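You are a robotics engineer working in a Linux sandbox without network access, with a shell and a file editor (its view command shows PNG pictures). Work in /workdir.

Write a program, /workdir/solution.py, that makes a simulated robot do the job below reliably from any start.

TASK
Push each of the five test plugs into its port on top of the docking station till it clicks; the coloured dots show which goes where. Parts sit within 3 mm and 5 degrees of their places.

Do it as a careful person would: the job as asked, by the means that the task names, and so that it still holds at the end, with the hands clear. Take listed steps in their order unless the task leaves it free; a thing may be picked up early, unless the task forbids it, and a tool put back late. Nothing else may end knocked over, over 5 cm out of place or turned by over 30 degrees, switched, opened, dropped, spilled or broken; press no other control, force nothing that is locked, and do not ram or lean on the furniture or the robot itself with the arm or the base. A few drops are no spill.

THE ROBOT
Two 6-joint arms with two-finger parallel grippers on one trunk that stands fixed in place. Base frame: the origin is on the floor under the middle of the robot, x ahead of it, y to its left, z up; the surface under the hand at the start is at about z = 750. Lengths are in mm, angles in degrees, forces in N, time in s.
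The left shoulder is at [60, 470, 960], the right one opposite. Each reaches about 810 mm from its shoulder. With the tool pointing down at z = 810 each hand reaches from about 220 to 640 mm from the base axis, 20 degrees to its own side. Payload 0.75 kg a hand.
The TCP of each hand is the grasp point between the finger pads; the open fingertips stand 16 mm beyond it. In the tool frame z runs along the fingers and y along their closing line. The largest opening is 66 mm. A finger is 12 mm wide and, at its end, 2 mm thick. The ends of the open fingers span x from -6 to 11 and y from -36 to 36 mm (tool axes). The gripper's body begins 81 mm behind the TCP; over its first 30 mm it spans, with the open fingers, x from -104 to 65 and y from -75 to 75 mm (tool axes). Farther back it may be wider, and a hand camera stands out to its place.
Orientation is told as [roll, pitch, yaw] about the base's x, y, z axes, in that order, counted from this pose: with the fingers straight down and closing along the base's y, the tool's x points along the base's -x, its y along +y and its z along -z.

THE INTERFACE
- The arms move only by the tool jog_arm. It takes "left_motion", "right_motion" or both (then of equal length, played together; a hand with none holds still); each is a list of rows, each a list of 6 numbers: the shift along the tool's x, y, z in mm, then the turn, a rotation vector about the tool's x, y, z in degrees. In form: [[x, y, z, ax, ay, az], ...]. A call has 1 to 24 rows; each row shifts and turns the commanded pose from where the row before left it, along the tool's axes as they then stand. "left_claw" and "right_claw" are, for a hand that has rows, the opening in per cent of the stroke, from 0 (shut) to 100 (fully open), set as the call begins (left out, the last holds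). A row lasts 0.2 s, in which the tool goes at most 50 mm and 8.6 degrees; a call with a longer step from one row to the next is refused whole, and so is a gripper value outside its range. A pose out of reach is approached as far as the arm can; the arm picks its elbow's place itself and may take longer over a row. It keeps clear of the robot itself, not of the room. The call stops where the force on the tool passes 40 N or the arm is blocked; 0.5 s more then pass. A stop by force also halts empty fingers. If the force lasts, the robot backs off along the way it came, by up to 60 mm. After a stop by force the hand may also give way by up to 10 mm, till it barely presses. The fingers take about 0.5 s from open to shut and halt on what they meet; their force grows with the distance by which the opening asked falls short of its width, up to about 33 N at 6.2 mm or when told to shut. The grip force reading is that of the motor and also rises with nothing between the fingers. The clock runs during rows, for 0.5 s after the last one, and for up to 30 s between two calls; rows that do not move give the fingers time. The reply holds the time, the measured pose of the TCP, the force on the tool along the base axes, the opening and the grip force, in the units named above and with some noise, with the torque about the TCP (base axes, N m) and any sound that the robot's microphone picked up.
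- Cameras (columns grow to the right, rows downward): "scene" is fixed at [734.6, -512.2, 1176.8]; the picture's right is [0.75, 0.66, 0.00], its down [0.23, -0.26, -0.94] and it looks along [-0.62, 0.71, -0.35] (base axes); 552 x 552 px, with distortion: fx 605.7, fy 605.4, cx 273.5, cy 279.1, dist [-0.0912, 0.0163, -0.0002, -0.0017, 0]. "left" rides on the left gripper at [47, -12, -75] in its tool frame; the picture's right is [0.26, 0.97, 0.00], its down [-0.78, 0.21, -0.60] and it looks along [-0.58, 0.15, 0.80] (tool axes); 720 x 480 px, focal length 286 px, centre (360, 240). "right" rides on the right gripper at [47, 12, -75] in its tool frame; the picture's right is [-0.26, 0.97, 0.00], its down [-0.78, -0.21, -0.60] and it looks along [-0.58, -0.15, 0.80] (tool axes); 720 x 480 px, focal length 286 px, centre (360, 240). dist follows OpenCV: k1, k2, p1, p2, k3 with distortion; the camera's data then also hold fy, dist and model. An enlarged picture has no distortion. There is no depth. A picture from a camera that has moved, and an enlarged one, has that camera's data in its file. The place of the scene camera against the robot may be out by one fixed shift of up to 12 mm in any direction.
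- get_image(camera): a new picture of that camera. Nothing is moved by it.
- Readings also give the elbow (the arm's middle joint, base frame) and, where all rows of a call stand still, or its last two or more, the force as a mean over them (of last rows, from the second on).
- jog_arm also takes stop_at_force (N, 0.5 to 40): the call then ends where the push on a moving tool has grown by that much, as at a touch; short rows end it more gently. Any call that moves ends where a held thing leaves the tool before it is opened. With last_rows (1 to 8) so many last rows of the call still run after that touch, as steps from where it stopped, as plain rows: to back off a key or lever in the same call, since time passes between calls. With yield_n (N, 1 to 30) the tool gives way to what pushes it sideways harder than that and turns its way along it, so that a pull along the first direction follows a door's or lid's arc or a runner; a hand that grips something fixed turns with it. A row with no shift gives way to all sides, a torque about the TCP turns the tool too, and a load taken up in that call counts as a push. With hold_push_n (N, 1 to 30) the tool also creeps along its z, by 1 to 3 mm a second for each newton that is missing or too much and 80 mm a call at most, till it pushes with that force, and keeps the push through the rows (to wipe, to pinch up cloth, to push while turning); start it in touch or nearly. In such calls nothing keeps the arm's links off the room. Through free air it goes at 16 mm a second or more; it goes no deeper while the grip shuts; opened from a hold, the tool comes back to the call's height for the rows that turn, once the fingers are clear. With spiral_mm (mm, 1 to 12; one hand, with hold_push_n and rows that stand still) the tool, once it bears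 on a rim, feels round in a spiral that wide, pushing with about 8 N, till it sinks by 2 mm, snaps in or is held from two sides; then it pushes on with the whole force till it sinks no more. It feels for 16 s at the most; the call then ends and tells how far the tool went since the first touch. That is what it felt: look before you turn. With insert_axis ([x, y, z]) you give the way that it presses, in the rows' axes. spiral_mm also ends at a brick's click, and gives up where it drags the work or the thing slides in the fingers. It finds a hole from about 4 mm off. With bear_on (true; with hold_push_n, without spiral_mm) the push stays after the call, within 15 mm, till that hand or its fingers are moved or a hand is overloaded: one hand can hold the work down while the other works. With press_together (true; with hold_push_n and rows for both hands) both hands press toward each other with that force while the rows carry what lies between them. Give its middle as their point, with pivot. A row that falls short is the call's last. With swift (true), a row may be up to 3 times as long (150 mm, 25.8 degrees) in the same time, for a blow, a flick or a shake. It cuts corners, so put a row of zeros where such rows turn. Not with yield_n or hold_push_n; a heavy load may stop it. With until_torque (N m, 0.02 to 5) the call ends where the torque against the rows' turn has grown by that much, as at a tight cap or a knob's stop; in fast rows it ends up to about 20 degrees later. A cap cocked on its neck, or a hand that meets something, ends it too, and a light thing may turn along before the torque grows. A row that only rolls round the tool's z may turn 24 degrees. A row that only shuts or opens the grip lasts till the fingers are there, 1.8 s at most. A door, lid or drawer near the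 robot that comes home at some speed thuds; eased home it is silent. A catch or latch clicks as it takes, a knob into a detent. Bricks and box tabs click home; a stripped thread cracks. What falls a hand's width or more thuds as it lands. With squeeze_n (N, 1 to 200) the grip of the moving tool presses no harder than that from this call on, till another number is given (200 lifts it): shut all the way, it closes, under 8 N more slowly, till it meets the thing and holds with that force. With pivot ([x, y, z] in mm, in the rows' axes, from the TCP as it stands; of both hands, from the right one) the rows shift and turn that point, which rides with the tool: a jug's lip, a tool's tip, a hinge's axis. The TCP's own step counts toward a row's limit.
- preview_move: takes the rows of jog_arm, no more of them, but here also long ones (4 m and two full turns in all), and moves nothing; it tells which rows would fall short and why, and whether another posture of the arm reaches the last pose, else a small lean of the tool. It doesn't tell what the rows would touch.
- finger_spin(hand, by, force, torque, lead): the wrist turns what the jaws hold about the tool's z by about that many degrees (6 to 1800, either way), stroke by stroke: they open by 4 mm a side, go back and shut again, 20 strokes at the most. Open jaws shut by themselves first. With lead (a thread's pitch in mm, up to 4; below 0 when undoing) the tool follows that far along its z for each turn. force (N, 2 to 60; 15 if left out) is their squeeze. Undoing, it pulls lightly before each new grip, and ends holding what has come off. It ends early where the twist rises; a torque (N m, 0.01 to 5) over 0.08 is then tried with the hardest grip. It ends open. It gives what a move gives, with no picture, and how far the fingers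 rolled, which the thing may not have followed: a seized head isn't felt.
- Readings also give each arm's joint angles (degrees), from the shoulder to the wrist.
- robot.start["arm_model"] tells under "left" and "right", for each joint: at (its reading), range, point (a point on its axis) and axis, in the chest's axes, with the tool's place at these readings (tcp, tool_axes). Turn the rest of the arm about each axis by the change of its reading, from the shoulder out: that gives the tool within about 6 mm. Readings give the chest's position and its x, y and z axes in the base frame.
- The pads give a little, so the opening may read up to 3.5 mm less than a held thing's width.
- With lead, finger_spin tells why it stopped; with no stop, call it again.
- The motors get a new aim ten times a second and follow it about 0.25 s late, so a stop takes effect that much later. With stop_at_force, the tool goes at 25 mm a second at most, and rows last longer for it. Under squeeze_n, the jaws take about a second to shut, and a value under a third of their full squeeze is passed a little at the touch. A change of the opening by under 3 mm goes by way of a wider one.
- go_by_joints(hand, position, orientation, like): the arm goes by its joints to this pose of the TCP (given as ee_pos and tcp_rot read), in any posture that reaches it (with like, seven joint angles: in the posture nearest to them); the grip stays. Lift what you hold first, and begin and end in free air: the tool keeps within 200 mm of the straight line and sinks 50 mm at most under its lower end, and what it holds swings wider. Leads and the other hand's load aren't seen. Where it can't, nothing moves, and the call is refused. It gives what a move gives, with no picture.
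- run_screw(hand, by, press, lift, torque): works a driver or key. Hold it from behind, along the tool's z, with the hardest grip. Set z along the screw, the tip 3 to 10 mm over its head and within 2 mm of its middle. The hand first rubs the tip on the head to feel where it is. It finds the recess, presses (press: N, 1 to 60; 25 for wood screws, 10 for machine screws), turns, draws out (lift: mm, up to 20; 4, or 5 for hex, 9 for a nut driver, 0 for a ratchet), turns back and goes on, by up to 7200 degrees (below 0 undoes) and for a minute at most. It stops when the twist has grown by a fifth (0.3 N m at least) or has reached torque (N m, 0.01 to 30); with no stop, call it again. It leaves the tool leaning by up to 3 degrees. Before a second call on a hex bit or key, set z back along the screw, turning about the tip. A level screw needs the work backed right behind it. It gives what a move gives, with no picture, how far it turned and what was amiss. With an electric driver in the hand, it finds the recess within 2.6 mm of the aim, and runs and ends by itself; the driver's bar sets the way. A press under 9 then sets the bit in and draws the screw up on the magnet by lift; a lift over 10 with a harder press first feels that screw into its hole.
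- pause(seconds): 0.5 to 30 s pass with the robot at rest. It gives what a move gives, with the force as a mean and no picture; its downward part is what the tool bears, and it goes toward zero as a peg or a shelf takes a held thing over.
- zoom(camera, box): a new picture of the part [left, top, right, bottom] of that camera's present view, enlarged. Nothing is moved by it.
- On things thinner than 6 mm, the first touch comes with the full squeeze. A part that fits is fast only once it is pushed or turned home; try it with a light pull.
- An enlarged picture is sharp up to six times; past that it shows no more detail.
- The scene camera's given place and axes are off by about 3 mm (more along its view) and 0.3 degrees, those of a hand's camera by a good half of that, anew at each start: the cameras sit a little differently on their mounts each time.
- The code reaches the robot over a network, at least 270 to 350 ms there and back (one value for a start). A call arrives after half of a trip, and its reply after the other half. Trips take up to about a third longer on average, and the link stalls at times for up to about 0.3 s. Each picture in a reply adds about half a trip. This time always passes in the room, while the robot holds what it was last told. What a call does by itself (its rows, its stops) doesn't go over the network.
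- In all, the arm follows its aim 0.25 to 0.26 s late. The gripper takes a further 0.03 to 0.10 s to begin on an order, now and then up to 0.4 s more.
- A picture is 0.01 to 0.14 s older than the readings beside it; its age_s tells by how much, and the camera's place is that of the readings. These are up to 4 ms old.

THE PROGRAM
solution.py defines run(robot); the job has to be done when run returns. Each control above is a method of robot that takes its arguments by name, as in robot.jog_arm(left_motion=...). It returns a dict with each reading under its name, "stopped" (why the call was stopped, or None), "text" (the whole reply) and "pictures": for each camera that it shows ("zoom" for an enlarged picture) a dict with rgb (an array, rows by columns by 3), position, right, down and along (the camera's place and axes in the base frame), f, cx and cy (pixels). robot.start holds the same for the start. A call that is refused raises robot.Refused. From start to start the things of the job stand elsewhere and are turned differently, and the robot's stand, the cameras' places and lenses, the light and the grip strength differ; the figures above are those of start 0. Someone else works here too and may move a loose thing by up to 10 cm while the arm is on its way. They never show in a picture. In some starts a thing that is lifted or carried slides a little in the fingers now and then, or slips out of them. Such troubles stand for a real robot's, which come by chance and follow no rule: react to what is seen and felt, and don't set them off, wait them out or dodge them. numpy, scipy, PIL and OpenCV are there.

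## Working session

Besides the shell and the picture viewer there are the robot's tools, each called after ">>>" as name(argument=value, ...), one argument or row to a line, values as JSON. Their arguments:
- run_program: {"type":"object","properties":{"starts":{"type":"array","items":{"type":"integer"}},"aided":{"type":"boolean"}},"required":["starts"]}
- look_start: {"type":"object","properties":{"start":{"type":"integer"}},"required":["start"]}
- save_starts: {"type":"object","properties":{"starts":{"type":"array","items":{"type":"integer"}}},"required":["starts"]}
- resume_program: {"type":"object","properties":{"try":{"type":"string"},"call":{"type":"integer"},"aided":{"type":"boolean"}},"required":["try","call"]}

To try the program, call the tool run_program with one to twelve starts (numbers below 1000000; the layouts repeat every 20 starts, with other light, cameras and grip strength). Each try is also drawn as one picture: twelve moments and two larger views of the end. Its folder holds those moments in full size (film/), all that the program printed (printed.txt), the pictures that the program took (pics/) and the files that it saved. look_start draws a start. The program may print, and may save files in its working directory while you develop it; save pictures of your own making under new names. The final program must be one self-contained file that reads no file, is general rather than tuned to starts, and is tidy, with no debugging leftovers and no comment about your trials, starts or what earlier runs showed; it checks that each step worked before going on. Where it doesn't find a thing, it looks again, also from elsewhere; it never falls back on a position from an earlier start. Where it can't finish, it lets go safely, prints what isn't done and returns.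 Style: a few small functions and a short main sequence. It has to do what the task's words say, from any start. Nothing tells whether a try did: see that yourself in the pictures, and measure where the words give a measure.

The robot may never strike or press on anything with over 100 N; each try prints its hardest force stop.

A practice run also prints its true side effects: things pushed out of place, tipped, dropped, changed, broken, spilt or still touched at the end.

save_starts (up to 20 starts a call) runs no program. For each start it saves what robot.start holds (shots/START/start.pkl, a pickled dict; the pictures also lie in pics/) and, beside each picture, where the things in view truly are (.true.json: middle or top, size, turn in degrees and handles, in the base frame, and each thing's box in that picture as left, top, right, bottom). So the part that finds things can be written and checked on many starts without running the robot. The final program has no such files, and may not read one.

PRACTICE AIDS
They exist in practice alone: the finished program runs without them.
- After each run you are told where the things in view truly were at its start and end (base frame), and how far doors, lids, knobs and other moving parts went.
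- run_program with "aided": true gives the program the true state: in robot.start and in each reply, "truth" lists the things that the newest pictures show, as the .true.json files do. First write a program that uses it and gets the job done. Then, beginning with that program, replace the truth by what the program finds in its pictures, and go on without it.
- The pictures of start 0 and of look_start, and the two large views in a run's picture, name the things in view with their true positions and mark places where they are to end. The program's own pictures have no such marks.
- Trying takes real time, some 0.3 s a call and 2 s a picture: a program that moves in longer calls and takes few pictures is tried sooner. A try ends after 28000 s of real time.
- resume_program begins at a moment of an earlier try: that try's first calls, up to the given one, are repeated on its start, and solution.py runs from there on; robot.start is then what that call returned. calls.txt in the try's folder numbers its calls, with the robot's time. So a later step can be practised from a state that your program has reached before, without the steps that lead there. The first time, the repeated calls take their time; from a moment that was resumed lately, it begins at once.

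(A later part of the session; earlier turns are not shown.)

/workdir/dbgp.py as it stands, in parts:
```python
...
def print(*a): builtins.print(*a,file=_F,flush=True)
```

```bash
cd /workdir && cat mont.py; cat src/dbg.py; cat sm.py | head -80; ls runs/023_start1310/pics | grep png | tr '\n' ' ' | cut -c1-3000; grep -n '#D' src/*.py | cut -c1-220
```

```text
import sys,cv2,numpy as np,os
def mont(files,out,cols=2,w=720,h=480):
    ims=[]
    for f in files:
        im=cv2.imread(f) if isinstance(f,str) else f
        s=min(w/im.shape[1],h/im.shape[0]); im=cv2.resize(im,None,fx=s,fy=s,interpolation=cv2.INTER_AREA if s<1 else cv2.INTER_CUBIC)
        c=np.zeros((h,w,3),np.uint8); c[:im.shape[0],:im.shape[1]]=im[:h,:w]
        if isinstance(f,str): cv2.putText(c,os.path.basename(f)[:-4],(3,14),0,.5,(0,255,255),1)
        ims.append(c)
    while len(ims)%cols: ims.append(ims[0]*0)
    cv2.imwrite(out,np.vstack([np.hstack(ims[i:i+cols]) for i in range(0,len(ims),cols)]),[1,92])
if __name__=='__main__':
    cols,w,h=map(int,sys.argv[1].split(','))
    mont(sys.argv[2:],'v/m.jpg',cols,w,h)

import pickle as _pk, time as _tm
_F = open('dbg.txt', 'w'); _PICS = []; _T = {'t': 0, 'tag': ''}
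np.set_printoptions(precision=2, suppress=True, linewidth=200)
def trace(*a):
    print('%6.1f' % _T['t'], *[round(float(x), 2) if isinstance(x, (float, np.floating)) else x for x in a], file=_F, flush=True)
def keep(hand, view):
    picture = view.picture
    n = len(_PICS); _PICS.append(n)
    _pk.dump(dict(hand=hand.name, q=hand.q, tool=hand.pose, pose=view.pose, errors=hand.errors, mount=hand.mount, width=hand.width, held=hand.held, t=_T['t'], tag=_T['tag'], truth=_T.get('truth'), screens={k if isinstance(k, str) else k.name: [h.points[h.vertices] for h in v] for k, v in view.screens.items()}, dock=_T.get('dock'), plugs=_T.get('plugs'),
                  picture={**{k: v for k, v in picture.items() if k != 'rgb'}, 'png': cv2.imencode('.png', picture['rgb'])[1]}), open('view%03d.pkl' % n, 'wb'))
    trace('   [view %d %s f=%d]' % (n, hand.name, view.f))
def note(hand, reply, n, options):
    _T['t'] = reply['time']
    if reply.get('truth'): _T['truth'] = reply['truth']
    extra = [l for l in reply['text'].splitlines() if not l.startswith(('time', 'left_', 'right_', 'chest', 'left joints', 'right joints'))]
    trace('      jog', hand.name[0], n, options or '', hand.pose[:3, 3], 'F', np.array(reply[hand.name + '_force']), 'w', hand.width, reply['stopped'] or '', ' | '.join(l for l in extra if not l.startswith('stopped')))

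def tag(t):
    _T['tag'] = t; trace('==', t)
def tell(name):
    th = _T.get('truth')
    if th:
        d = [t['centre'] for t in th if 'dock' in t['name']]
        trace('   TRUTH', [(t['centre'], t['yaw'], t['tilt']) for t in th if t['name'].startswith(name)], 'dock', d)
"""compact summary of runs: sm.py run... ; -v for more"""
import sys,re,numpy as np
v='-v' in sys.argv
def nums(s): return [float(x) for x in re.findall(r'-?\d+\.?\d*(?:e-?\d+)?',s)]
def vec(b): return nums(b[b.index('['):])
R=lambda n:str([round(x) for x in n]).replace(' ','')
for run in [a for a in sys.argv[1:] if a!='-v']:
    print('#####',run, open(f'runs/{run}/printed.txt').read().strip().split('\n')[-1][-200:])
    L=open(f'runs/{run}/dbg.txt').read().splitlines(); tag=''; out=[]; view=0; cal=''; nm=0
    for l in L:
        t=l[:6].strip(); b=l[7:].strip(); w=b.split()
        if b.startswith('=='):
            tag=b[3:]
            if tag=='inspect dock': out.append('\n%s INSPECT'%t)
            if tag.startswith('thumb'): out.append('\n%s %s'%(t,tag))
        elif b.startswith('[view'): view=int(w[1])
        elif b.startswith('calibrated'): cal=b[b.index('cost'):]
        elif b.startswith('fingers'): out.append('fing%s'%w[2])
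        elif b.startswith('dock') and 'None' in b: out.append('NODOCK v%d'%view)
        elif b.startswith('PLAN'):
            out.append((cal+' ' if cal else '')+'\n%s %s %s c%.0f lean%.0f z%.0f str%.0f:'%(t,w[1].upper(),w[2][0],float(w[3]),float(w[7]),vec(b)[2],float(w[-1]))); cal=''
        elif b.startswith('find'):
            sc=float(w[2])
            if tag.startswith('near') or sc<0.8 or v: out.append('%s(v%d %.2f)'%(tag if tag.startswith('far') else 'near',view,sc))
        elif b.startswith('change'):
            n=nums(b); out.append('d%.0f°%.0fmm'%(np.linalg.norm(n[:3]),np.linalg.norm(n[3:])))
        elif (b.startswith('refit') and tag.startswith('between')) or b.startswith('HELD'):
            n=vec(b); odd=float(w[2])<.65 or np.linalg.norm(n[:3])>4 or np.linalg.norm(n[3:])>3.5
            if odd or v or not tag.startswith(('between','held')): out.append('%s%s:%.2f'%(tag[:3],w[3] if w[3]!='2' and tag[:3] in('hig','las','pre') else '',float(w[2]))+('(v%d %.0f°%.0fmm)'%(view,np.linalg.norm(n[:3]),np.linalg.norm(n[3:])) if odd else ''))
        elif b.startswith('INPORT'):
            n=vec(b); out.append('%s:%.2f/%s(v%d t%.0f z%.0f)'%(w[1][0],float(w[2]),w[3],view,np.linalg.norm(n[:2]),n[5]))
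        elif b.startswith('port'):
            n=nums(b[b.rindex('['):])
            if v or int(w[1])<45 or np.linalg.norm(n[3:5])>3.5: out.append('port%s(v%d %.0f)'%(w[1],view,np.linalg.norm(n[3:5])))
        elif b.startswith('grasp off'):
            n=nums(b)[:3]
            if v or np.linalg.norm(n)>2.5: out.append('off'+R(n))
        elif b.startswith('TRUTH') and tag.startswith(('last','pressed','inspect','thumb')):
            n=nums(b)
            if len(n)>=8:
                py=dict(red=88,yellow=44,green=0,blue=-44,white=-88)[tag.split()[1]]
                out.append('<%d,%d,%d t%d>'%(n[0]-n[-3],n[1]-n[-2]-py,n[2],n[4]))
        elif b.startswith('FELT'): out.append('FELT %s%s %s'%(w[2][0],w[3][0],R(vec(b)[:3])))
        elif b.startswith('PUSHED'): out.append('PUSH%s %s %s'%(w[2],w[3][0],R(vec(b)[:3])))
        elif b.startswith('THUMB'): out.append('THUMB%s %s'%(w[2],w[3][0]))
        elif b.startswith(('FAILED','NOT HOME')): out.append('**'+b[:80]+'**')
        elif b.startswith('follow'):
            n=vec(b)
            if np.linalg.norm(n[:3])>7: out.append('!err%s'%R(n[:3]))
        elif b.startswith('jog'):
            if 'out of reach' in b: out.append('!reach')
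            m=re.search(r'heard: ([^|]*)',b)
            if m and 'snap' not in m.group(1): out.append('~'+m.group(1).strip()+'@'+t)
    print(' '.join(out),'END',t)
000_left.png 000_right.png 000_scene.png 001_zoom.png 004_zoom.png 005_zoom.png 008_zoom.png 011_right.png 013_right.png 017_right.png 021_right.png 028_left.png 032_left.png 036_left.png 039_left.png 040_zoom.png 041_zoom.png 042_zoom.png 043_zoom.png 046_left.png 052_right.png 054_right.png 055_zoom.png 060_zoom.png 064_zoom.png 070_zoom.png 075_zoom.png 080_zoom.png 081_zoom.png 085_zoom.png 086_zoom.png 088_zoom.png 090_zoom.png 1000_zoom.png 1002_zoom.png 1009_zoom.png 1010_zoom.png 1011_zoom.png 1012_zoom.png 1013_zoom.png 1014_zoom.png 1015_zoom.png 1016_zoom.png 1017_zoom.png 105_zoom.png 108_zoom.png 114_zoom.png 118_zoom.png 124_zoom.png 125_zoom.png 133_zoom.png 134_zoom.png 136_zoom.png 137_zoom.png 152_zoom.png 158_zoom.png 163_zoom.png 169_zoom.png 175_zoom.png 176_zoom.png 188_zoom.png 189_zoom.png 200_zoom.png 202_zoom.png 213_zoom.png 214_zoom.png 217_zoom.png 218_zoom.png 230_zoom.png 233_zoom.png 241_zoom.png 245_zoom.png 251_zoom.png 252_zoom.png 257_zoom.png 258_zoom.png 260_zoom.png 261_zoom.png 274_zoom.png 277_zoom.png 284_zoom.png 289_zoom.png 304_zoom.png 310_left.png 311_zoom.png 313_zoom.png 314_zoom.png 316_left.png 317_zoom.png 318_zoom.png 319_zoom.png 320_zoom.png 321_zoom.png 323_left.png 324_zoom.png 325_zoom.png 326_zoom.png 327_zoom.png 328_zoom.png 334_right.png 335_zoom.png 336_zoom.png 337_zoom.png 338_zoom.png 339_zoom.png 340_zoom.png 341_zoom.png 347_left.png 348_zoom.png 349_zoom.png 350_zoom.png 351_zoom.png 352_zoom.png 353_zoom.png 355_left.png 357_left.png 358_zoom.png 359_zoom.png 360_zoom.png 361_zoom.png 362_zoom.png 363_zoom.png 364_zoom.png 366_zoom.png 367_zoom.png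 368_zoom.png 372_right.png 373_zoom.png 374_zoom.png 375_zoom.png 376_zoom.png 377_zoom.png 378_zoom.png 379_zoom.png 384_left.png 385_zoom.png 386_zoom.png 387_zoom.png 388_zoom.png 392_right.png 393_zoom.png 394_zoom.png 395_zoom.png 396_zoom.png 397_zoom.png 398_zoom.png 400_zoom.png 401_zoom.png 402_zoom.png 404_right.png 405_zoom.png 406_zoom.png 407_zoom.png 408_zoom.png 409_zoom.png 410_zoom.png 411_zoom.png 412_zoom.png 413_zoom.png 414_zoom.png 416_right.png 417_zoom.png 418_zoom.png 419_zoom.png 420_zoom.png 421_zoom.png 423_zoom.png 424_zoom.png 425_zoom.png 426_zoom.png 428_right.png 429_zoom.png 430_zoom.png 431_zoom.png 432_zoom.png 433_zoom.png 437_left.png 438_zoom.png 439_zoom.png 440_zoom.png 442_left.png 444_zoom.png 445_zoom.png 446_zoom.png 447_zoom.png 448_zoom.png 450_left.png 451_zoom.png 452_zoom.png 453_zoom.png 454_zoom.png 461_zoom.png 462_zoom.png 463_zoom.png 464_zoom.png 466_zoom.png 467_zoom.png 468_zoom.png 469_zoom.png 470_zoom.png 473_left.png 474_zoom.png 475_zoom.png 476_zoom.png 477_zoom.png 478_zoom.png 480_left.png 481_zoom.png 482_zoom.png 483_zoom.png 484_zoom.png 485_zoom.png 486_zoom.png 491_right.png 492_zoom.png 493_zoom.png 494_zoom.png 495_zoom.png 496_zoom.png 497_zoom.png 498_zoom.png 499_zoom.png 500_zoom.png 501_zoom.png 503_right.png 504_zoom.png 505_zoom.png 506_zoom.png 507_zoom.
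src/p2_see.py:237:    trace('   port', int(score), [f[1] for f in fits], gap(pose, dock))  #D
src/p2b_plug.py:237:    share, found = max(fits, key=lambda fit: fit[0] - 0.01 * norm(gap(fit[1], pose)[3:]))  #D
src/p2b_plug.py:238:    trace('   refit', name, share, len(views), np.kron(np.eye(2), axes[:3, :3].T) @ gap(found, pose))  #D
src/p2b_plug.py:274:    score, pose = surest(fits)  #D
src/p2b_plug.py:275:    trace('   find', name, score, pose is not None and pose[:3, 3], pose is not None and pose[:3, 2], np.array(sorted(f[0] for f in fits)[::-1][:5]))  #D
src/p2b_plug.py:294:    trace('   places', name, [(round(s, 2), body_middle(name, p).round()) for s, p in fits])  #D
src/p3_arm.py:147:        view.picture = picture  #D
src/p3_arm.py:157:        view.picture = {**view.picture, 'rgb': view.rgb}; keep(self, view)  #D
src/p3_arm.py:160:        trace('fingers', self.name, count, gap(inv(tool) @ view.pose, self.mount))  #D
src/p3_arm.py:179:        note(self, reply, len(rows), options)  #D
src/p3_arm.py:206:            trace('      follow', self.name, 'xyz', gap(self.chain.forward(self.q), self.chain.forward(path[-1]))[3:], 'stretch', self.chain.stretch(self.pose))  #D
src/p3_arm.py:248:            trace('   miss', miss, gap(goal, self.pose)[:3])  #D
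src/p3_arm.py:260:            trace('   miss', miss - way * miss[2], miss[2], gap(goal, self.pose)[:3])  #D
src/p3_arm.py:300:        trace('   pushed', force, gap(self.pose, goal))  #D
src/p3_arm.py:320:    trace('calibrated', [h.errors for h in hands], dock[:3, 3], rotvec(dock), 'cost', fit.cost, len(sightings))  #D
src/p5_cell.py:64:            trace('FAILED', what, trouble)  #D
src/p5_cell.py:88:        _T.update(dock=self.dock, plugs=dict(self.plugs)); keep(hand, view)  #D
src/p5_cell.py:115:                trace('      watch', direction, away, cost, across, hidden)  #D
src/p5_cell.py:139:            tag('dock')  #D
src/p5_cell.py:142:            trace('dock', hand.name, found and gap(found[0], self.dock))  #D
src/p5_cell.py:161:            trace('rack', self.rack[:3, 3], rotvec(self.rack))  #D
src/p5_cell.py:167:            tag('far ' + name)  #D
src/p5_cell.py:175:            tell(name)  #D
src/p5_cell.py:182:        tag('scan')  #D
src/p6_job.py:12:    tag('near ' + name)  #D
src/p6_job.py:14:    tell(name)  #D
src/p6_job.py:20:    trace('   change', change)  #D
src/p6_job.py:33:    tag('between ' + name)  #D
src/p6_job.py:41:    trace('   grasp off', inv(plan.grasp)[:3, :3] @ gap(grasp, plan.grasp)[3:], 'headroom', headroom(name, pose, grasp, width))  #D
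src/p6_job.py:50:    tag('held ' + name)  #D
src/p6_job.py:72:    trace('   HELD', name, share, len(views), np.kron(np.eye(2), hand.pose[:3, :3].T) @ gap(pose, hand.pose @ hand.held))  #D
src/p6_job.py:73:    tell(name)  #D
src/p6_job.py:95:    tag('down ' + name)  #D
src/p6_job.py:104:    tell(name)  #D
src/p6_job.py:159:        trace('   MISS', self.miss, rotvec(self.hand.pose @ self.hand.held @ inv(self.cell.dock @ self.seat)))  #D
src/p6_job.py:165:        tag('over ' + self.name)  #D
src/p6_job.py:177:        tag('high ' + self.name)  #D
src/p6_job.py:182:            tag('last ' + self.name)  #D
src/p6_job.py:194:        trace('   FELT', self.name, '-', hand.clicked, self.miss)  #D
src/p6_job.py:196:            tag('pressed ' + self.name)  #D
src/p6_job.py:204:                trace('   PUSHED', self.name, force, hand.clicked, self.miss)  #D
src/p6_job.py:231:    tag('thumb ' + name)  #D
src/p6_job.py:243:        trace('   THUMB', name, force, hand.clicked)  #D
src/p6_job.py:253:    trace('   INPORT', name, share, len(views), gap(home if pose is None else pose, home))  #D
src/p6_job.py:254:    tell(name)  #D
src/p6_job.py:266:    tag('inspect dock')  #D
src/p6_job.py:280:        tag('inspect ' + name)  #D
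src/p6_job.py:284:            trace('NOT HOME', name)  #D
src/p6_job.py:332:            trace('PLAN', name, plan.hand.name, plan.cost, 'open', plan.opening, 'lean', np.degrees(np.arctan2(-plan.grasp[2, 0], -plan.grasp[2, 2])), plan.target[:3, 3], 'stretch', plan.hand.chain.stre
src/p6_job.py:362:    _T['truth'] = robot.start.get('truth')  #D
```

```bash
cd /workdir && awk '{printf "%s:%s:%s ", $1,$2,substr($4,1,1)}' runs/023_start1310/calls.txt | cut -c1-4200; echo; cat runs/023_start1310/printed.txt; ls runs/023_start1310/pics | head -8; cat runs/023_start1310/pics/001*.json
```

```text
1:0.3:z 2:5.5:j 3:5.9:z 4:6.5:z 5:12.4:j 6:12.9:z 7:17.8:j 8:18.2:g 9:21.6:j 10:22.0:g 11:26.7:j 12:27.7:j 13:28.2:g 14:33.5:j 15:34.6:j 16:35.0:g 17:40.3:j 18:46.1:j 19:47.4:j 20:48.5:j 21:48.9:g 22:53.1:j 23:54.3:j 24:54.7:g 25:60.2:j 26:61.4:j 27:61.8:g 28:65.4:j 29:65.8:g 30:66.8:z 31:68.6:z 32:70.2:z 33:72.4:z 34:77.2:j 35:77.6:g 36:83.6:j 37:84.6:j 38:90.0:j 39:90.4:g 40:93.5:j 41:94.0:g 42:94.9:z 43:110.4:j 44:113.5:j 45:116.3:j 46:116.6:z 47:120.4:j 48:122.1:j 49:122.4:z 50:124.3:j 51:126.0:j 52:127.6:j 53:129.9:j 54:130.3:z 55:133.1:j 56:136.5:j 57:137.8:j 58:138.1:z 59:144.7:j 60:147.4:j 61:149.1:j 62:149.5:z 63:150.8:z 64:154.3:j 65:156.0:j 66:156.3:z 67:157.4:z 68:162.4:j 69:162.8:z 70:163.9:z 71:171.5:j 72:174.2:j 73:176.4:j 74:178.1:j 75:180.2:j 76:181.8:j 77:183.1:j 78:188.8:j 79:191.8:j 80:197.2:j 81:199.9:j 82:200.2:z 83:202.8:j 84:204.5:j 85:204.9:z 86:206.4:j 87:208.0:j 88:209.9:j 89:212.2:j 90:212.6:z 91:215.4:j 92:219.1:j 93:220.6:j 94:221.1:z 95:223.5:j 96:229.2:j 97:230.9:j 98:232.8:j 99:233.2:z 100:234.2:z 101:237.6:j 102:239.2:j 103:240.7:j 104:242.1:j 105:243.4:j 106:244.9:j 107:245.2:z 108:246.5:z 109:250.9:j 110:251.3:z 111:252.4:z 112:259.9:j 113:261.6:j 114:263.7:j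 115:265.5:j 116:267.6:j 117:269.2:j 118:270.6:j 119:276.2:j 120:277.5:j 121:283.3:j 122:284.8:j 123:287.3:j 124:287.6:z 125:290.0:j 126:291.2:j 127:292.4:j 128:294.0:j 129:294.4:z 130:296.0:j 131:297.7:j 132:299.6:j 133:301.9:j 134:302.3:z 135:304.9:j 136:310.7:j 137:313.2:j 138:314.7:j 139:315.1:z 140:317.2:j 141:322.9:j 142:326.3:j 143:328.2:j 144:328.6:z 145:329.7:z 146:332.6:j 147:334.4:j 148:335.7:j 149:337.4:j 150:338.9:j 151:340.6:j 152:341.8:j 153:343.5:j 154:344.8:j 155:346.5:j 156:346.9:z 157:348.0:z 158:351.3:j 159:353.0:j 160:354.3:j 161:355.9:j 162:357.1:j 163:358.6:j 164:359.9:j 165:361.4:j 166:362.9:j 167:364.7:j 168:365.1:z 169:366.2:z 170:369.6:j 171:371.4:j 172:372.7:j 173:374.2:j 174:375.5:j 175:377.0:j 176:378.2:j 177:379.7:j 178:381.1:j 179:382.6:j 180:383.0:z 181:384.0:z 182:390.1:j 183:390.5:z 184:391.7:z 185:399.1:j 186:402.4:j 187:404.5:j 188:406.0:j 189:408.1:j 190:409.7:j 191:411.3:j 192:415.4:j 193:421.1:j 194:423.6:j 195:423.9:z 196:426.1:j 197:427.6:j 198:428.1:z 199:429.8:j 200:431.0:j 201:432.1:j 202:433.8:j 203:435.7:j 204:438.0:j 205:438.3:z 206:440.9:j 207:446.4:j 208:447.7:j 209:448.1:z 210:450.5:j 211:456.2:j 212:458.9:j 213:460.8:j 214:461.2:z 215:462.3:z 216:464.4:j 217:465.8:j 218:467.1:j 219:468.7:j 220:469.1:z 221:470.2:z 222:474.4:j 223:474.7:z 224:475.9:z 225:482.9:j 226:485.5:j 227:487.6:j 228:489.3:j 229:491.4:j 230:501.6:j 231:502.7:j 232:508.4:j 233:513.5:j 234:516.4:j 235:516.7:z 236:519.9:j 237:521.6:j 238:522.1:z 239:523.7:j 240:526.5:j 241:528.1:j 242:529.6:j 243:531.5:j 244:533.8:j 245:534.2:z 246:537.2:j 247:541.8:j 248:544.7:j 249:545.0:z 250:546.8:j 251:548.5:j 252:550.0:j 253:552.0:j 254:553.7:j 255:555.8:j 256:557.5:j 257:560.4:j 258:566.2:j 259:568.8:j 260:574.6:j 261:577.4:j 262:580.8:j 263:581.2:z 264:587.8:j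 265:593.5:j 266:596.4:j 267:601.3:j 268:603.2:j 269:603.6:g 270:605.0:z 271:606.8:z 272:609.0:z 273:612.5:j 274:612.9:g 275:614.6:z 276:616.4:z 277:618.0:z 278:619.3:z 279:620.6:z 280:625.0:j 281:625.3:g 282:626.6:z 283:628.6:z 284:630.4:z 285:632.5:z 286:634.4:z 287:640.0:j 288:645.8:j 289:647.8:j 290:649.5:j 291:649.9:g 292:652.1:z 293:653.9:z 294:655.5:z 295:657.1:z 296:659.2:z 297:662.3:z 298:664.4:z 299:671.6:j 300:673.7:j 301:679.6:j 302:680.7:j 303:681.0:g 304:682.5:z 305:684.2:z 306:686.0:z 307:687.8:z 308:689.5:z 309:691.6:z 310:696.4:j 311:696.8:g 312:701.5:j 313:701.9:g 314:704.2:z 315:705.9:z 316:707.7:z 317:709.4:z 318:710.9:z 319:713.6:z 320:715.7:z 321:717.5:z 322:718.8:z 323:720.3:z 324:727.6:j 325:729.6:j 326:735.0:j 327:735.3:g 328:737.8:z 329:739.6:z 330:741.3:z 331:743.1:z 332:745.0:z 333:747.5:z 334:748.8:z 335:755.6:j 336:761.3:j 337:763.6:j 338:764.0:g 339:765.1:z 340:766.8:z 341:768.5:z 342:770.3:z 343:777.8:j 344:779.9:j 345:785.2:j 346:785.6:g 347:787.8:z 348:789.4:z 349:791.0:z 350:792.6:z 351:794.4:z 352:796.9:z 353:798.3:z 354:800.4:z 355:802.4:z 356:807.6:j 357:807.9:g 358:810.5:z 359:812.3:z 360:813.9:z 361:815.7:z 362:817.5:z 363:820.4:

The white plug: it did not show where it had been.
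Not seen to be home: white
000_left.json
000_left.png
000_right.json
000_right.png
000_scene.json
000_scene.png
001_zoom.json
001_zoom.png
{"position": [287.9, 105.1, 1118.3], "right": [-0.254, 0.9671, 0.0142], "down": [0.7811, 0.1964, 0.5926], "along": [0.5704, 0.1616, -0.8054], "f": 496.6, "cx": 358.3, "cy": 287.0, "age_s": 0.094}
```

```bash
cd /workdir && P=runs/023_start1310/pics; python3 mont.py 3,480,320 $P/039_left.png $P/260_zoom.png $P/274_zoom.png $P/277_zoom.png $P/284_zoom.png $P/289_zoom.png $P/304_zoom.png $P/310_left.png $P/311_zoom.png
```

```text
(no output)
```

View /workdir/v/m.jpg

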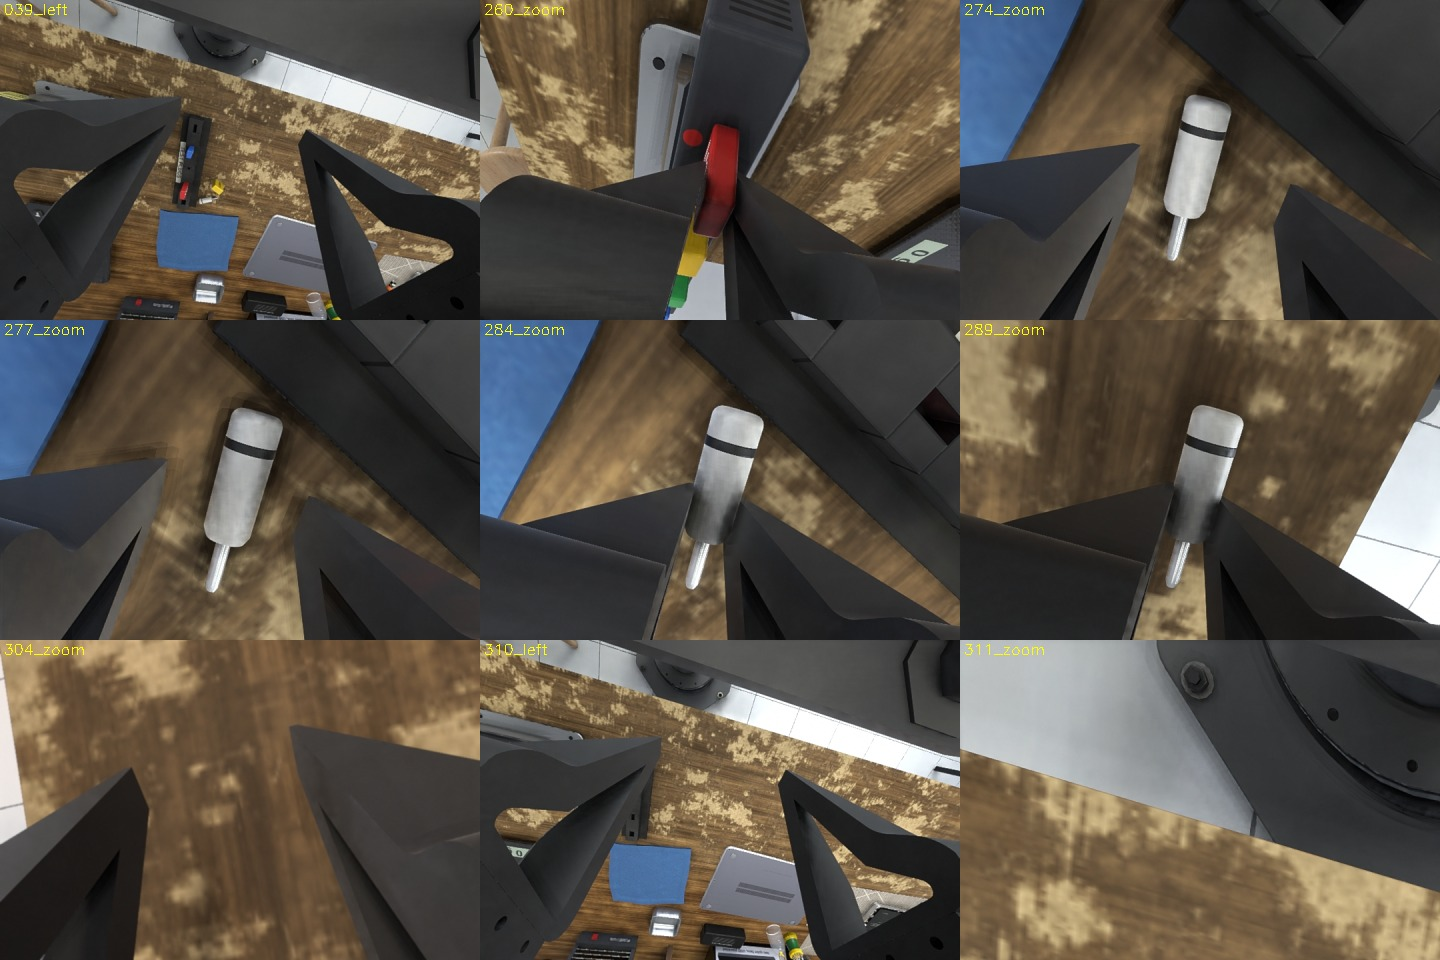

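```bash
cd /workdir && cat src/e_resume.py | head -40; cat > solution.py <<'EOF'
import numpy as np
def run(robot):
    def show(tag):
        r = robot.get_image(camera="left")
        print(tag, r.get("time"), [(t['centre'], t['yaw'], t['tilt']) for t in r.get("truth", []) if t['name'].startswith('white')])
    s = robot.start
    print({k: s[k] for k in s if k.startswith('left_')})
    show('start')
    r = robot.jog_arm(left_motion=[[0.0]*6]*5, left_claw=100*15/66); print(r['left_ee_pos'], r['left_width'], r['left_force'])
    show('open4')
    r = robot.jog_arm(left_motion=[[0.0]*6]*3, left_claw=100*22/66); print(r['left_ee_pos'], r['left_width'], r['left_force'])
    show('open11')
    r = robot.pause(seconds=1)
    show('wait')
    r = robot.pause(seconds=2)
    show('wait')
EOF
```

```text
ARM_MODEL = {'left': {'at': [60.73, 19.18, 0.01, 61.4, 0.0, 100.32, 60.56], 'range': [[-175.0, 175.0], [-104.0, 70.0], [0.0, 0.0], [2.0, 178.0], [-175.0, 175.0], [-105.0, 126.0], [-175.0, 175.0]], 'point': [[60.0, 470.0, -48.0], [60.0, 470.0, 0.0], [60.0, 470.0, 0.0], [135.7, 335.0, 263.8], [232.2, 162.8, 296.5], [280.4, 76.8, 312.9], [279.6, 78.2, 208.1]], 'axis': [[0.0, 0.0, -1.0], [0.8723, 0.489, 0.0], [0.0, 0.0, 0.0], [0.8723, 0.489, 0.0], [-0.4824, 0.8605, -0.1636], [0.8723, 0.489, 0.0001], [0.0076, -0.0138, 0.9999]], 'slides': [False, False, False, False, False, False, False], 'tcp': [279.0, 79.5, 113.1], 'tool_axes': [[-1.0, 0.002, 0.0069], [0.0021, 0.9999, 0.0138], [-0.0068, 0.0138, -0.9999]]}, 'right': {'at': [40.09, 5.42, 0.0, 81.34, -0.01, 93.9, 39.99], 'range': [[-175.0, 175.0], [-104.0, 70.0], [0.0, 0.0], [2.0, 178.0], [-175.0, 175.0], [-105.0, 126.0], [-175.0, 175.0]], 'point': [[60.0, -470.0, -48.1], [60.0, -470.0, 0.0], [60.0, -470.0, 0.0], [127.1, -413.6, 293.0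], [279.8, -285.0, 304.3], [356.2, -220.7, 310.0], [355.3, -221.5, 205.2]], 'axis': [[0.0, 0.0, 1.0], [-0.6439, 0.7651, 0.0], [0.0, 0.0, 0.0], [-0.6439, 0.7651, 0.0], [0.7639, 0.6429, 0.0565], [-0.6439, 0.7651, -0.0002], [-0.0087, -0.0075, -0.9999]], 'slides': [False, False, False, False, False, False, False], 'tcp': [354.5, -222.2, 110.2], 'tool_axes': [[-1.0, -0.0009, 0.0079], [-0.0009, 1.0, -0.0075], [-0.0079, -0.0075, -0.9999]]}}
class Resumed:
    def __init__(self, robot):
        self.robot = robot
        r = robot.jog_arm(left_motion=[[0.0] * 6] * 3, right_motion=[[0.0] * 6] * 3, left_claw=100, right_claw=100)
        robot.pause(seconds=2)
        self.start = dict(robot.pause(seconds=1)); self.start['arm_model'] = ARM_MODEL
        self.start['pictures'] = {c: robot.get_image(camera=c)['pictures'][c] for c in ('left', 'right')}
    def __getattr__(self, k):
        return getattr(self.robot, k)
```

>>> resume_program(
  try="023_start1310",
  call=252,
  aided=true,
)

```text
start 1310: the program ran to its end; ended at 561 s after 9 calls; force stops 0; side effects: none; picture: runs/024_start1310/film.png
truly, at the start (base frame, mm): red usb test plug middle [448.0, 39.0, 784.0], turned 2.0 degrees; yellow video test plug middle [434.0, 101.0, 768.0], turned -118.0 degrees; green network test plug middle [302.0, -37.0, 771.0], turned 155.0 degrees; blue charging test plug middle [368.0, 36.0, 783.0], turned 2.0 degrees; white audio test plug middle [481.0, 91.0, 755.0], turned 26.0 degrees; docking station middle [360.0, -145.0, 797.0], turned -90.0 degrees; test plug rack middle [408.0, 38.0, 761.0], turned 2.0 degrees; microfibre cloth middle [613.0, 88.0, 753.0]; kitchen scale tare button middle [584.0, -240.0, 769.0], slid to -0.0 (shut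 0.0, open 2.0)
truly, at the end (base frame, mm): red usb test plug middle [359.0, -57.0, 849.0], turned -90.0 degrees; yellow video test plug middle [360.0, -102.0, 846.0], turned -90.0 degrees; green network test plug middle [360.0, -146.0, 845.0], turned 89.0 degrees; blue charging test plug middle [360.0, -190.0, 847.0], turned 92.0 degrees; white audio test plug middle [288.0, 156.0, 756.0], turned 0.0 degrees; test plug rack middle [409.0, 37.0, 761.0], turned 2.0 degrees; docking station middle [360.0, -146.0, 797.0], turned -90.0 degrees; microfibre cloth middle [613.0, 88.0, 753.0]; kitchen scale tare button middle [584.0, -240.0, 769.0], slid to -0.0 (shut 0.0, open 2.0); laptop bottom cover middle [610.0, 393.0, 752.0], turned -95.0 degrees
truly, parts that move: kitchen scale tare button slides from 0 (shut) to 2 (open) mm: -0 at the start, -0 to -0 on the way, -0 at the end; fume fan switch slides from 0 (shut) to 12 (open) mm: 0 at the start, 0 to 0 on the way, 0 at the end; fume fan rotor turns from 0 (shut) to 360 (open) degrees: -0 at the start, -0 to -0 on the way, -0 at the end
{'left_ee_pos': [290.2, 166.3, 766.8], 'left_tcp_rot': [0.8, 5.7, 93.2], 'left_force': [-2.8, 3.2, 7.4], 'left_ft_torque': [0.22, 0.25, -0.01], 'left_width': 9.8, 'left_gripper_force': 32.9, 'left_joint angles': [50.7, 25.9, 0.0, 116.8, 7.3, 33.4, 137.9], 'left_elbow': [178.7, 328.2, 1204.7]}
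start None [([289.0, 156.0, 755.0], 0.0, 90)]
[290.2, 165.9, 766.7] 15.0 [-5.4, 4.9, 10.7]
open4 None [([288.0, 156.0, 756.0], 0.0, 90)]
[291.6, 166.1, 766.7] 22.1 [0.7, 0.5, 8.8]
open11 None [([288.0, 156.0, 756.0], 0.0, 90)]
wait None [([288.0, 156.0, 756.0], 0.0, 90)]
wait None [([288.0, 156.0, 756.0], 0.0, 90)]
```

```bash
cd /workdir && cat > solution.py <<'EOF'
import numpy as np
def run(robot):
    def show(tag):
        for cam in "scene", "left":
            r = robot.get_image(camera=cam)
            print(tag, cam, [(t['centre'], t['yaw'], t['tilt']) for t in r.get("truth", []) if t['name'].startswith('white')])
    s = robot.start
    print({k: s[k] for k in s if k.endswith(('pos', 'rot', 'width'))})
    show('start')
    for _ in range(3):
        r = robot.pause(seconds=3)
        print([l for l in r['text'].splitlines() if 'heard' in l])
        show('wait')
EOF
```

```text
(no output)
```

>>> resume_program(
  try="023_start1310",
  call=255,
  aided=true,
)

```text
start 1310: the program ran to its end; ended at 572 s after 11 calls; force stops 0; side effects: none; picture: runs/025_start1310/film.png
truly, at the start (base frame, mm): red usb test plug middle [448.0, 39.0, 784.0], turned 2.0 degrees; yellow video test plug middle [434.0, 101.0, 768.0], turned -118.0 degrees; green network test plug middle [302.0, -37.0, 771.0], turned 155.0 degrees; blue charging test plug middle [368.0, 36.0, 783.0], turned 2.0 degrees; white audio test plug middle [481.0, 91.0, 755.0], turned 26.0 degrees; docking station middle [360.0, -145.0, 797.0], turned -90.0 degrees; test plug rack middle [408.0, 38.0, 761.0], turned 2.0 degrees; microfibre cloth middle [613.0, 88.0, 753.0]; kitchen scale tare button middle [584.0, -240.0, 769.0], slid to -0.0 (shut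 0.0, open 2.0)
truly, at the end (base frame, mm): red usb test plug middle [359.0, -57.0, 849.0], turned -90.0 degrees; yellow video test plug middle [360.0, -102.0, 846.0], turned -90.0 degrees; green network test plug middle [360.0, -146.0, 845.0], turned 89.0 degrees; blue charging test plug middle [360.0, -190.0, 847.0], turned 92.0 degrees; white audio test plug middle [288.0, 156.0, 756.0], turned 0.0 degrees; test plug rack middle [409.0, 37.0, 761.0], turned 2.0 degrees; docking station middle [360.0, -146.0, 797.0], turned -90.0 degrees; microfibre cloth middle [613.0, 88.0, 753.0]; kitchen scale tare button middle [584.0, -240.0, 769.0], slid to -0.0 (shut 0.0, open 2.0); laptop bottom cover middle [610.0, 393.0, 752.0], turned -95.0 degrees
truly, parts that move: kitchen scale tare button slides from 0 (shut) to 2 (open) mm: -0 at the start, -0 to -0 on the way, -0 at the end
{'left_ee_pos': [291.3, 165.2, 790.1], 'left_tcp_rot': [0.9, 6.0, 93.3], 'left_width': 22.3, 'right_ee_pos': [341.5, -395.4, 1024.0], 'right_tcp_rot': [-3.2, -2.0, 18.1], 'right_width': 66.2}
start scene [([288.0, 156.0, 756.0], 0.0, 90)]
start left [([288.0, 156.0, 756.0], 0.0, 90)]
[]
wait scene [([288.0, 156.0, 756.0], 0.0, 90)]
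wait left [([288.0, 156.0, 756.0], 0.0, 90)]
[]
wait scene [([288.0, 156.0, 756.0], 0.0, 90)]
wait left [([288.0, 156.0, 756.0], 0.0, 90)]
[]
wait scene [([288.0, 156.0, 756.0], 0.0, 90)]
wait left [([288.0, 156.0, 756.0], 0.0, 90)]
```

>>> resume_program(
  try="023_start1310",
  call=261,
  aided=true,
)

```text
start 1310: the program ran to its end; ended at 594 s after 11 calls; force stops 0; side effects: none; picture: runs/026_start1310/film.png
truly, at the start (base frame, mm): red usb test plug middle [448.0, 39.0, 784.0], turned 2.0 degrees; yellow video test plug middle [434.0, 101.0, 768.0], turned -118.0 degrees; green network test plug middle [302.0, -37.0, 771.0], turned 155.0 degrees; blue charging test plug middle [368.0, 36.0, 783.0], turned 2.0 degrees; white audio test plug middle [481.0, 91.0, 755.0], turned 26.0 degrees; docking station middle [360.0, -145.0, 797.0], turned -90.0 degrees; test plug rack middle [408.0, 38.0, 761.0], turned 2.0 degrees; microfibre cloth middle [613.0, 88.0, 753.0]; kitchen scale tare button middle [584.0, -240.0, 769.0], slid to -0.0 (shut 0.0, open 2.0)
truly, at the end (base frame, mm): red usb test plug middle [359.0, -57.0, 849.0], turned -90.0 degrees; yellow video test plug middle [360.0, -102.0, 846.0], turned -90.0 degrees; green network test plug middle [360.0, -146.0, 845.0], turned 89.0 degrees; blue charging test plug middle [360.0, -190.0, 847.0], turned 92.0 degrees; white audio test plug middle [288.0, 156.0, 756.0], turned 0.0 degrees; test plug rack middle [409.0, 37.0, 761.0], turned 2.0 degrees; docking station middle [360.0, -146.0, 797.0], turned -90.0 degrees; microfibre cloth middle [613.0, 88.0, 753.0]; laptop bottom cover middle [610.0, 393.0, 752.0], turned -95.0 degrees
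truly, parts that move: kitchen scale tare button slides from 0 (shut) to 2 (open) mm: -0 at the start, -0 to -0 on the way, -0 at the end
{'left_ee_pos': [329.2, 404.4, 1014.7], 'left_tcp_rot': [-2.1, 1.1, -11.5], 'left_width': 22.3, 'right_ee_pos': [284.7, 150.2, 915.0], 'right_tcp_rot': [5.9, 38.1, -84.5], 'right_width': 30.9}
start scene [([288.0, 156.0, 756.0], 0.0, 90)]
start left [([288.0, 156.0, 756.0], 0.0, 90)]
[]
wait scene [([288.0, 156.0, 756.0], 0.0, 90)]
wait left [([288.0, 156.0, 756.0], 0.0, 90)]
[]
wait scene [([288.0, 156.0, 756.0], 0.0, 90)]
wait left [([288.0, 156.0, 756.0], 0.0, 90)]
[]
wait scene [([288.0, 156.0, 756.0], 0.0, 90)]
wait left [([288.0, 156.0, 756.0], 0.0, 90)]
```

>>> resume_program(
  try="023_start1310",
  call=263,
  aided=true,
)

```text
start 1310: the program ran to its end; ended at 598 s after 11 calls; force stops 0; side effects: pt audio on the floor; picture: runs/027_start1310/film.png
truly, at the start (base frame, mm): red usb test plug middle [448.0, 39.0, 784.0], turned 2.0 degrees; yellow video test plug middle [434.0, 101.0, 768.0], turned -118.0 degrees; green network test plug middle [302.0, -37.0, 771.0], turned 155.0 degrees; blue charging test plug middle [368.0, 36.0, 783.0], turned 2.0 degrees; white audio test plug middle [481.0, 91.0, 755.0], turned 26.0 degrees; docking station middle [360.0, -145.0, 797.0], turned -90.0 degrees; test plug rack middle [408.0, 38.0, 761.0], turned 2.0 degrees; microfibre cloth middle [613.0, 88.0, 753.0]; kitchen scale tare button middle [584.0, -240.0, 769.0], slid to -0.0 (shut 0.0, open 2.0)
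truly, at the end (base frame, mm): red usb test plug middle [359.0, -57.0, 849.0], turned -90.0 degrees; yellow video test plug middle [360.0, -102.0, 846.0], turned -90.0 degrees; green network test plug middle [360.0, -146.0, 845.0], turned 89.0 degrees; blue charging test plug middle [360.0, -190.0, 847.0], turned 92.0 degrees; test plug rack middle [409.0, 37.0, 761.0], turned 2.0 degrees; docking station middle [360.0, -146.0, 797.0], turned -90.0 degrees; microfibre cloth middle [613.0, 88.0, 753.0]; laptop bottom cover middle [610.0, 393.0, 752.0], turned -95.0 degrees
truly, parts that move: kitchen scale tare button slides from 0 (shut) to 2 (open) mm: -0 at the start, -0 to -0 on the way, -0 at the end
{'left_ee_pos': [328.6, 404.7, 1014.6], 'left_tcp_rot': [-2.1, 1.1, -11.5], 'left_width': 22.1, 'right_ee_pos': [278.8, 148.5, 781.2], 'right_tcp_rot': [5.5, 39.1, -84.2], 'right_width': 31.0}
start scene [([387.0, 174.0, 6.0], -111.0, 90)]
start left [([387.0, 175.0, 6.0], -110.0, 90)]
[]
wait scene [([387.0, 175.0, 6.0], -110.0, 90)]
wait left [([387.0, 175.0, 6.0], -110.0, 90)]
[]
wait scene [([387.0, 175.0, 6.0], -110.0, 90)]
wait left [([387.0, 175.0, 6.0], -110.0, 90)]
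[]
wait scene [([387.0, 175.0, 6.0], -110.0, 90)]
wait left [([387.0, 175.0, 6.0], -110.0, 90)]
```

```bash
cd /workdir && cat > solution.py <<'EOF'
import numpy as np
from scipy.spatial.transform import Rotation
def run(robot):
    def show(tag):
        r = robot.get_image(camera="right")
        print(tag, [(t['centre'], t['yaw'], t['tilt']) for t in r.get("truth", []) if t['name'].startswith('white')])
    s = robot.start
    R = Rotation.from_euler("xyz", s["right_tcp_rot"], degrees=True).as_matrix() @ np.diag([-1., 1, -1])
    show('start')
    for _ in range(9):
        r = robot.jog_arm(right_motion=[[*(R.T @ [-0.6, -0.2, -15]), 0, 0, 0]])
        print(r['right_ee_pos'], [l for l in r['text'].splitlines() if 'heard' in l])
        show('step')
EOF
```

```text
(no output)
```

>>> resume_program(
  try="023_start1310",
  call=261,
  aided=true,
)

```text
start 1310: the program ran to its end; ended at 594 s after 19 calls; force stops 0; side effects: pt audio on the floor; picture: runs/028_start1310/film.png
truly, at the start (base frame, mm): red usb test plug middle [448.0, 39.0, 784.0], turned 2.0 degrees; yellow video test plug middle [434.0, 101.0, 768.0], turned -118.0 degrees; green network test plug middle [302.0, -37.0, 771.0], turned 155.0 degrees; blue charging test plug middle [368.0, 36.0, 783.0], turned 2.0 degrees; white audio test plug middle [481.0, 91.0, 755.0], turned 26.0 degrees; docking station middle [360.0, -145.0, 797.0], turned -90.0 degrees; test plug rack middle [408.0, 38.0, 761.0], turned 2.0 degrees; microfibre cloth middle [613.0, 88.0, 753.0]; kitchen scale tare button middle [584.0, -240.0, 769.0], slid to -0.0 (shut 0.0, open 2.0)
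truly, at the end (base frame, mm): red usb test plug middle [359.0, -57.0, 849.0], turned -90.0 degrees; yellow video test plug middle [360.0, -102.0, 846.0], turned -90.0 degrees; green network test plug middle [360.0, -146.0, 845.0], turned 89.0 degrees; blue charging test plug middle [360.0, -190.0, 847.0], turned 92.0 degrees; white audio test plug middle [387.0, 175.0, 6.0], turned -110.0 degrees; test plug rack middle [409.0, 37.0, 761.0], turned 2.0 degrees; docking station middle [360.0, -146.0, 797.0], turned -90.0 degrees; microfibre cloth middle [613.0, 88.0, 753.0]; laptop bottom cover middle [610.0, 393.0, 752.0], turned -95.0 degrees
truly, parts that move: kitchen scale tare button slides from 0 (shut) to 2 (open) mm: -0 at the start, -0 to -0 on the way, -0 at the end
start [([288.0, 156.0, 756.0], 0.0, 90)]
[285.9, 152.9, 906.9] []
step [([288.0, 156.0, 756.0], 0.0, 90)]
[285.9, 153.2, 891.4] []
step [([288.0, 156.0, 756.0], 0.0, 90)]
[286.0, 153.4, 877.0] []
step [([288.0, 156.0, 756.0], 0.0, 90)]
[285.3, 153.3, 861.4] []
step [([288.0, 156.0, 756.0], 0.0, 90)]
[284.7, 153.5, 847.5] []
step [([288.0, 156.0, 756.0], 0.0, 90)]
[282.8, 153.0, 831.5] []
step [([233.0, 199.0, 756.0], 4.0, 90)]
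[281.3, 152.7, 816.7] ['heard: thud']
step [([387.0, 175.0, 6.0], -110.0, 90)]
[280.9, 152.1, 800.4] []
step [([387.0, 175.0, 6.0], -110.0, 90)]
[280.6, 151.6, 786.3] []
step [([387.0, 175.0, 6.0], -110.0, 90)]
```

```bash
cd /workdir && cp good_022.py solution.py; P=runs/023_start2036/pics; ls $P | grep png | sort -n | tr '\n' ' ' | sed 's/.png//g; s/_zoom/z/g' | cut -c1-2000; echo; awk '$1>270{printf "%s:%s:%s ", $1,$2,substr($4,1,1)}' runs/023_start2036/calls.txt | cut -c1-2500
```

```text
000_left 000_right 000_scene 001z 003z 005z 008z 010_right 013_right 017_right 021_right 028_left 032_left 036_left 038_left 040z 041z 042z 043z 044z 046z 047z 048z 051_left 052z 060_right 062_right 072z 077z 082z 089z 106z 110z 115z 120z 125z 126z 138z 139z 151z 152z 155z 156z 169z 172z 177z 183z 199z 202z 211z 216z 222z 223z 234z 235z 247z 248z 256z 257z 259z 260z 273z 277z 283z 288z 294z 295z 298z 299z 301z 302z 313z 316z 321z 326z 329z 330z 337z 338z 340z 341z 352_right 353z 358z 361z 374_right 375z 383z 384z 385z 386z 387z 388z 389z 390z 391z 396_right 397z 404z 405z 406z 407z 408z 410z 411z 412z 413z 417_right 418z 426z 427z 428z 429z 430z 431z 432z 433z 434z 438_right 439z 447z 448z 449z 450z 451z 452z 453z 454z 455z 459_right 460z 468z 469z 470z 471z 472z 473z 474z 475z 476z 

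271:563.8:j 272:565.4:j 273:565.7:z 274:567.5:j 275:569.1:j 276:570.9:j 277:573.1:j 278:573.4:z 279:576.1:j 280:578.1:j 281:579.5:j 282:579.8:z 283:586.1:j 284:587.9:j 285:588.2:z 286:589.3:z 287:592.2:j 288:593.6:j 289:594.8:j 290:596.2:j 291:597.5:j 292:598.9:j 293:599.2:z 294:600.1:z 295:604.6:j 296:604.9:z 297:605.9:z 298:612.9:j 299:615.4:j 300:617.2:j 301:619.4:j 302:622.3:j 303:627.9:j 304:629.3:j 305:634.9:j 306:636.9:j 307:637.2:g 308:639.9:z 309:645.0:j 310:648.3:j 311:651.4:j 312:651.7:z 313:655.2:j 314:656.6:j 315:656.9:z 316:658.1:j 317:659.1:j 318:660.1:j 319:662.8:j 320:664.1:j 321:665.8:j 322:667.6:j 323:669.2:j 324:671.4:j 325:675.8:j 326:679.2:j 327:681.2:j 328:681.5:g 329:684.4:z 330:688.0:j 331:689.0:j 332:694.6:j 333:696.6:j 334:702.0:j 335:706.0:j 336:706.3:z 337:707.3:z 338:708.3:z 339:710.6:z 340:711.6:z 341:714.1:z 342:715.1:z 343:716.5:z 344:717.6:z 345:726.5:j 346:732.2:j 347:735.4:j 348:735.7:g 349:738.3:z 350:741.7:j 351:742.7:j 352:748.3:j 353:750.3:j 354:755.7:j 355:759.7:j 356:760.0:z 357:760.9:z 358:762.0:z 359:764.3:z 360:765.3:z 361:767.9:z 362:768.9:z 363:770.3:z 364:771.3:z 365:779.0:j 366:784.7:j 367:787.9:j 368:788.2:g 369:790.9:z 370:794.4:j 371:795.4:j 372:801.0:j 373:803.2:j 374:808.6:j 375:812.6:j 376:812.9:z 377:813.9:z 378:814.9:z 379:817.1:z 380:818.2:z 381:820.6:z 382:821.6:z 383:824.2:z 384:825.2:z 385:832.8:j 386:838.4:j 387:841.6:j 388:841.9:g 389:844.2:z 390:847.6:j 391:848.6:j 392:854.2:j 393:856.2:j 394:861.7:j 395:865.7:j 396:866.0:z 397:867.0:z 398:868.0:z 399:870.4:z 400:871.4:z 401:873.9:z 402:875.1:z 403:876.4:z 404:877.5:z 405:885.2:j 406:890.8:j 407:894.0:j 408:894.3:g 409:896.6:z 410:900.1:j 411:901.1:j 412:906.7:j 413:908.7:j 414:914.1:j 415:918.2:j 416:918.5:z 417:919.4:z 418:920.5:z 419:922.9:z 420:923.9:z 421:926.5:z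 422:927.5:z 423:929.0:z 424:930.1:z 425:936.6:j 426:940.7:j 
```

```bash
cd /workdir && P=runs/023_start2036/pics; python3 mont.py 3,480,320 $P/038_left.png $P/062_right.png $P/352_right.png $P/353_zoom.png $P/358_zoom.png $P/361_zoom.png $P/374_right.png $P/375_zoom.png $P/397_zoom.png
```

```text
(no output)
```

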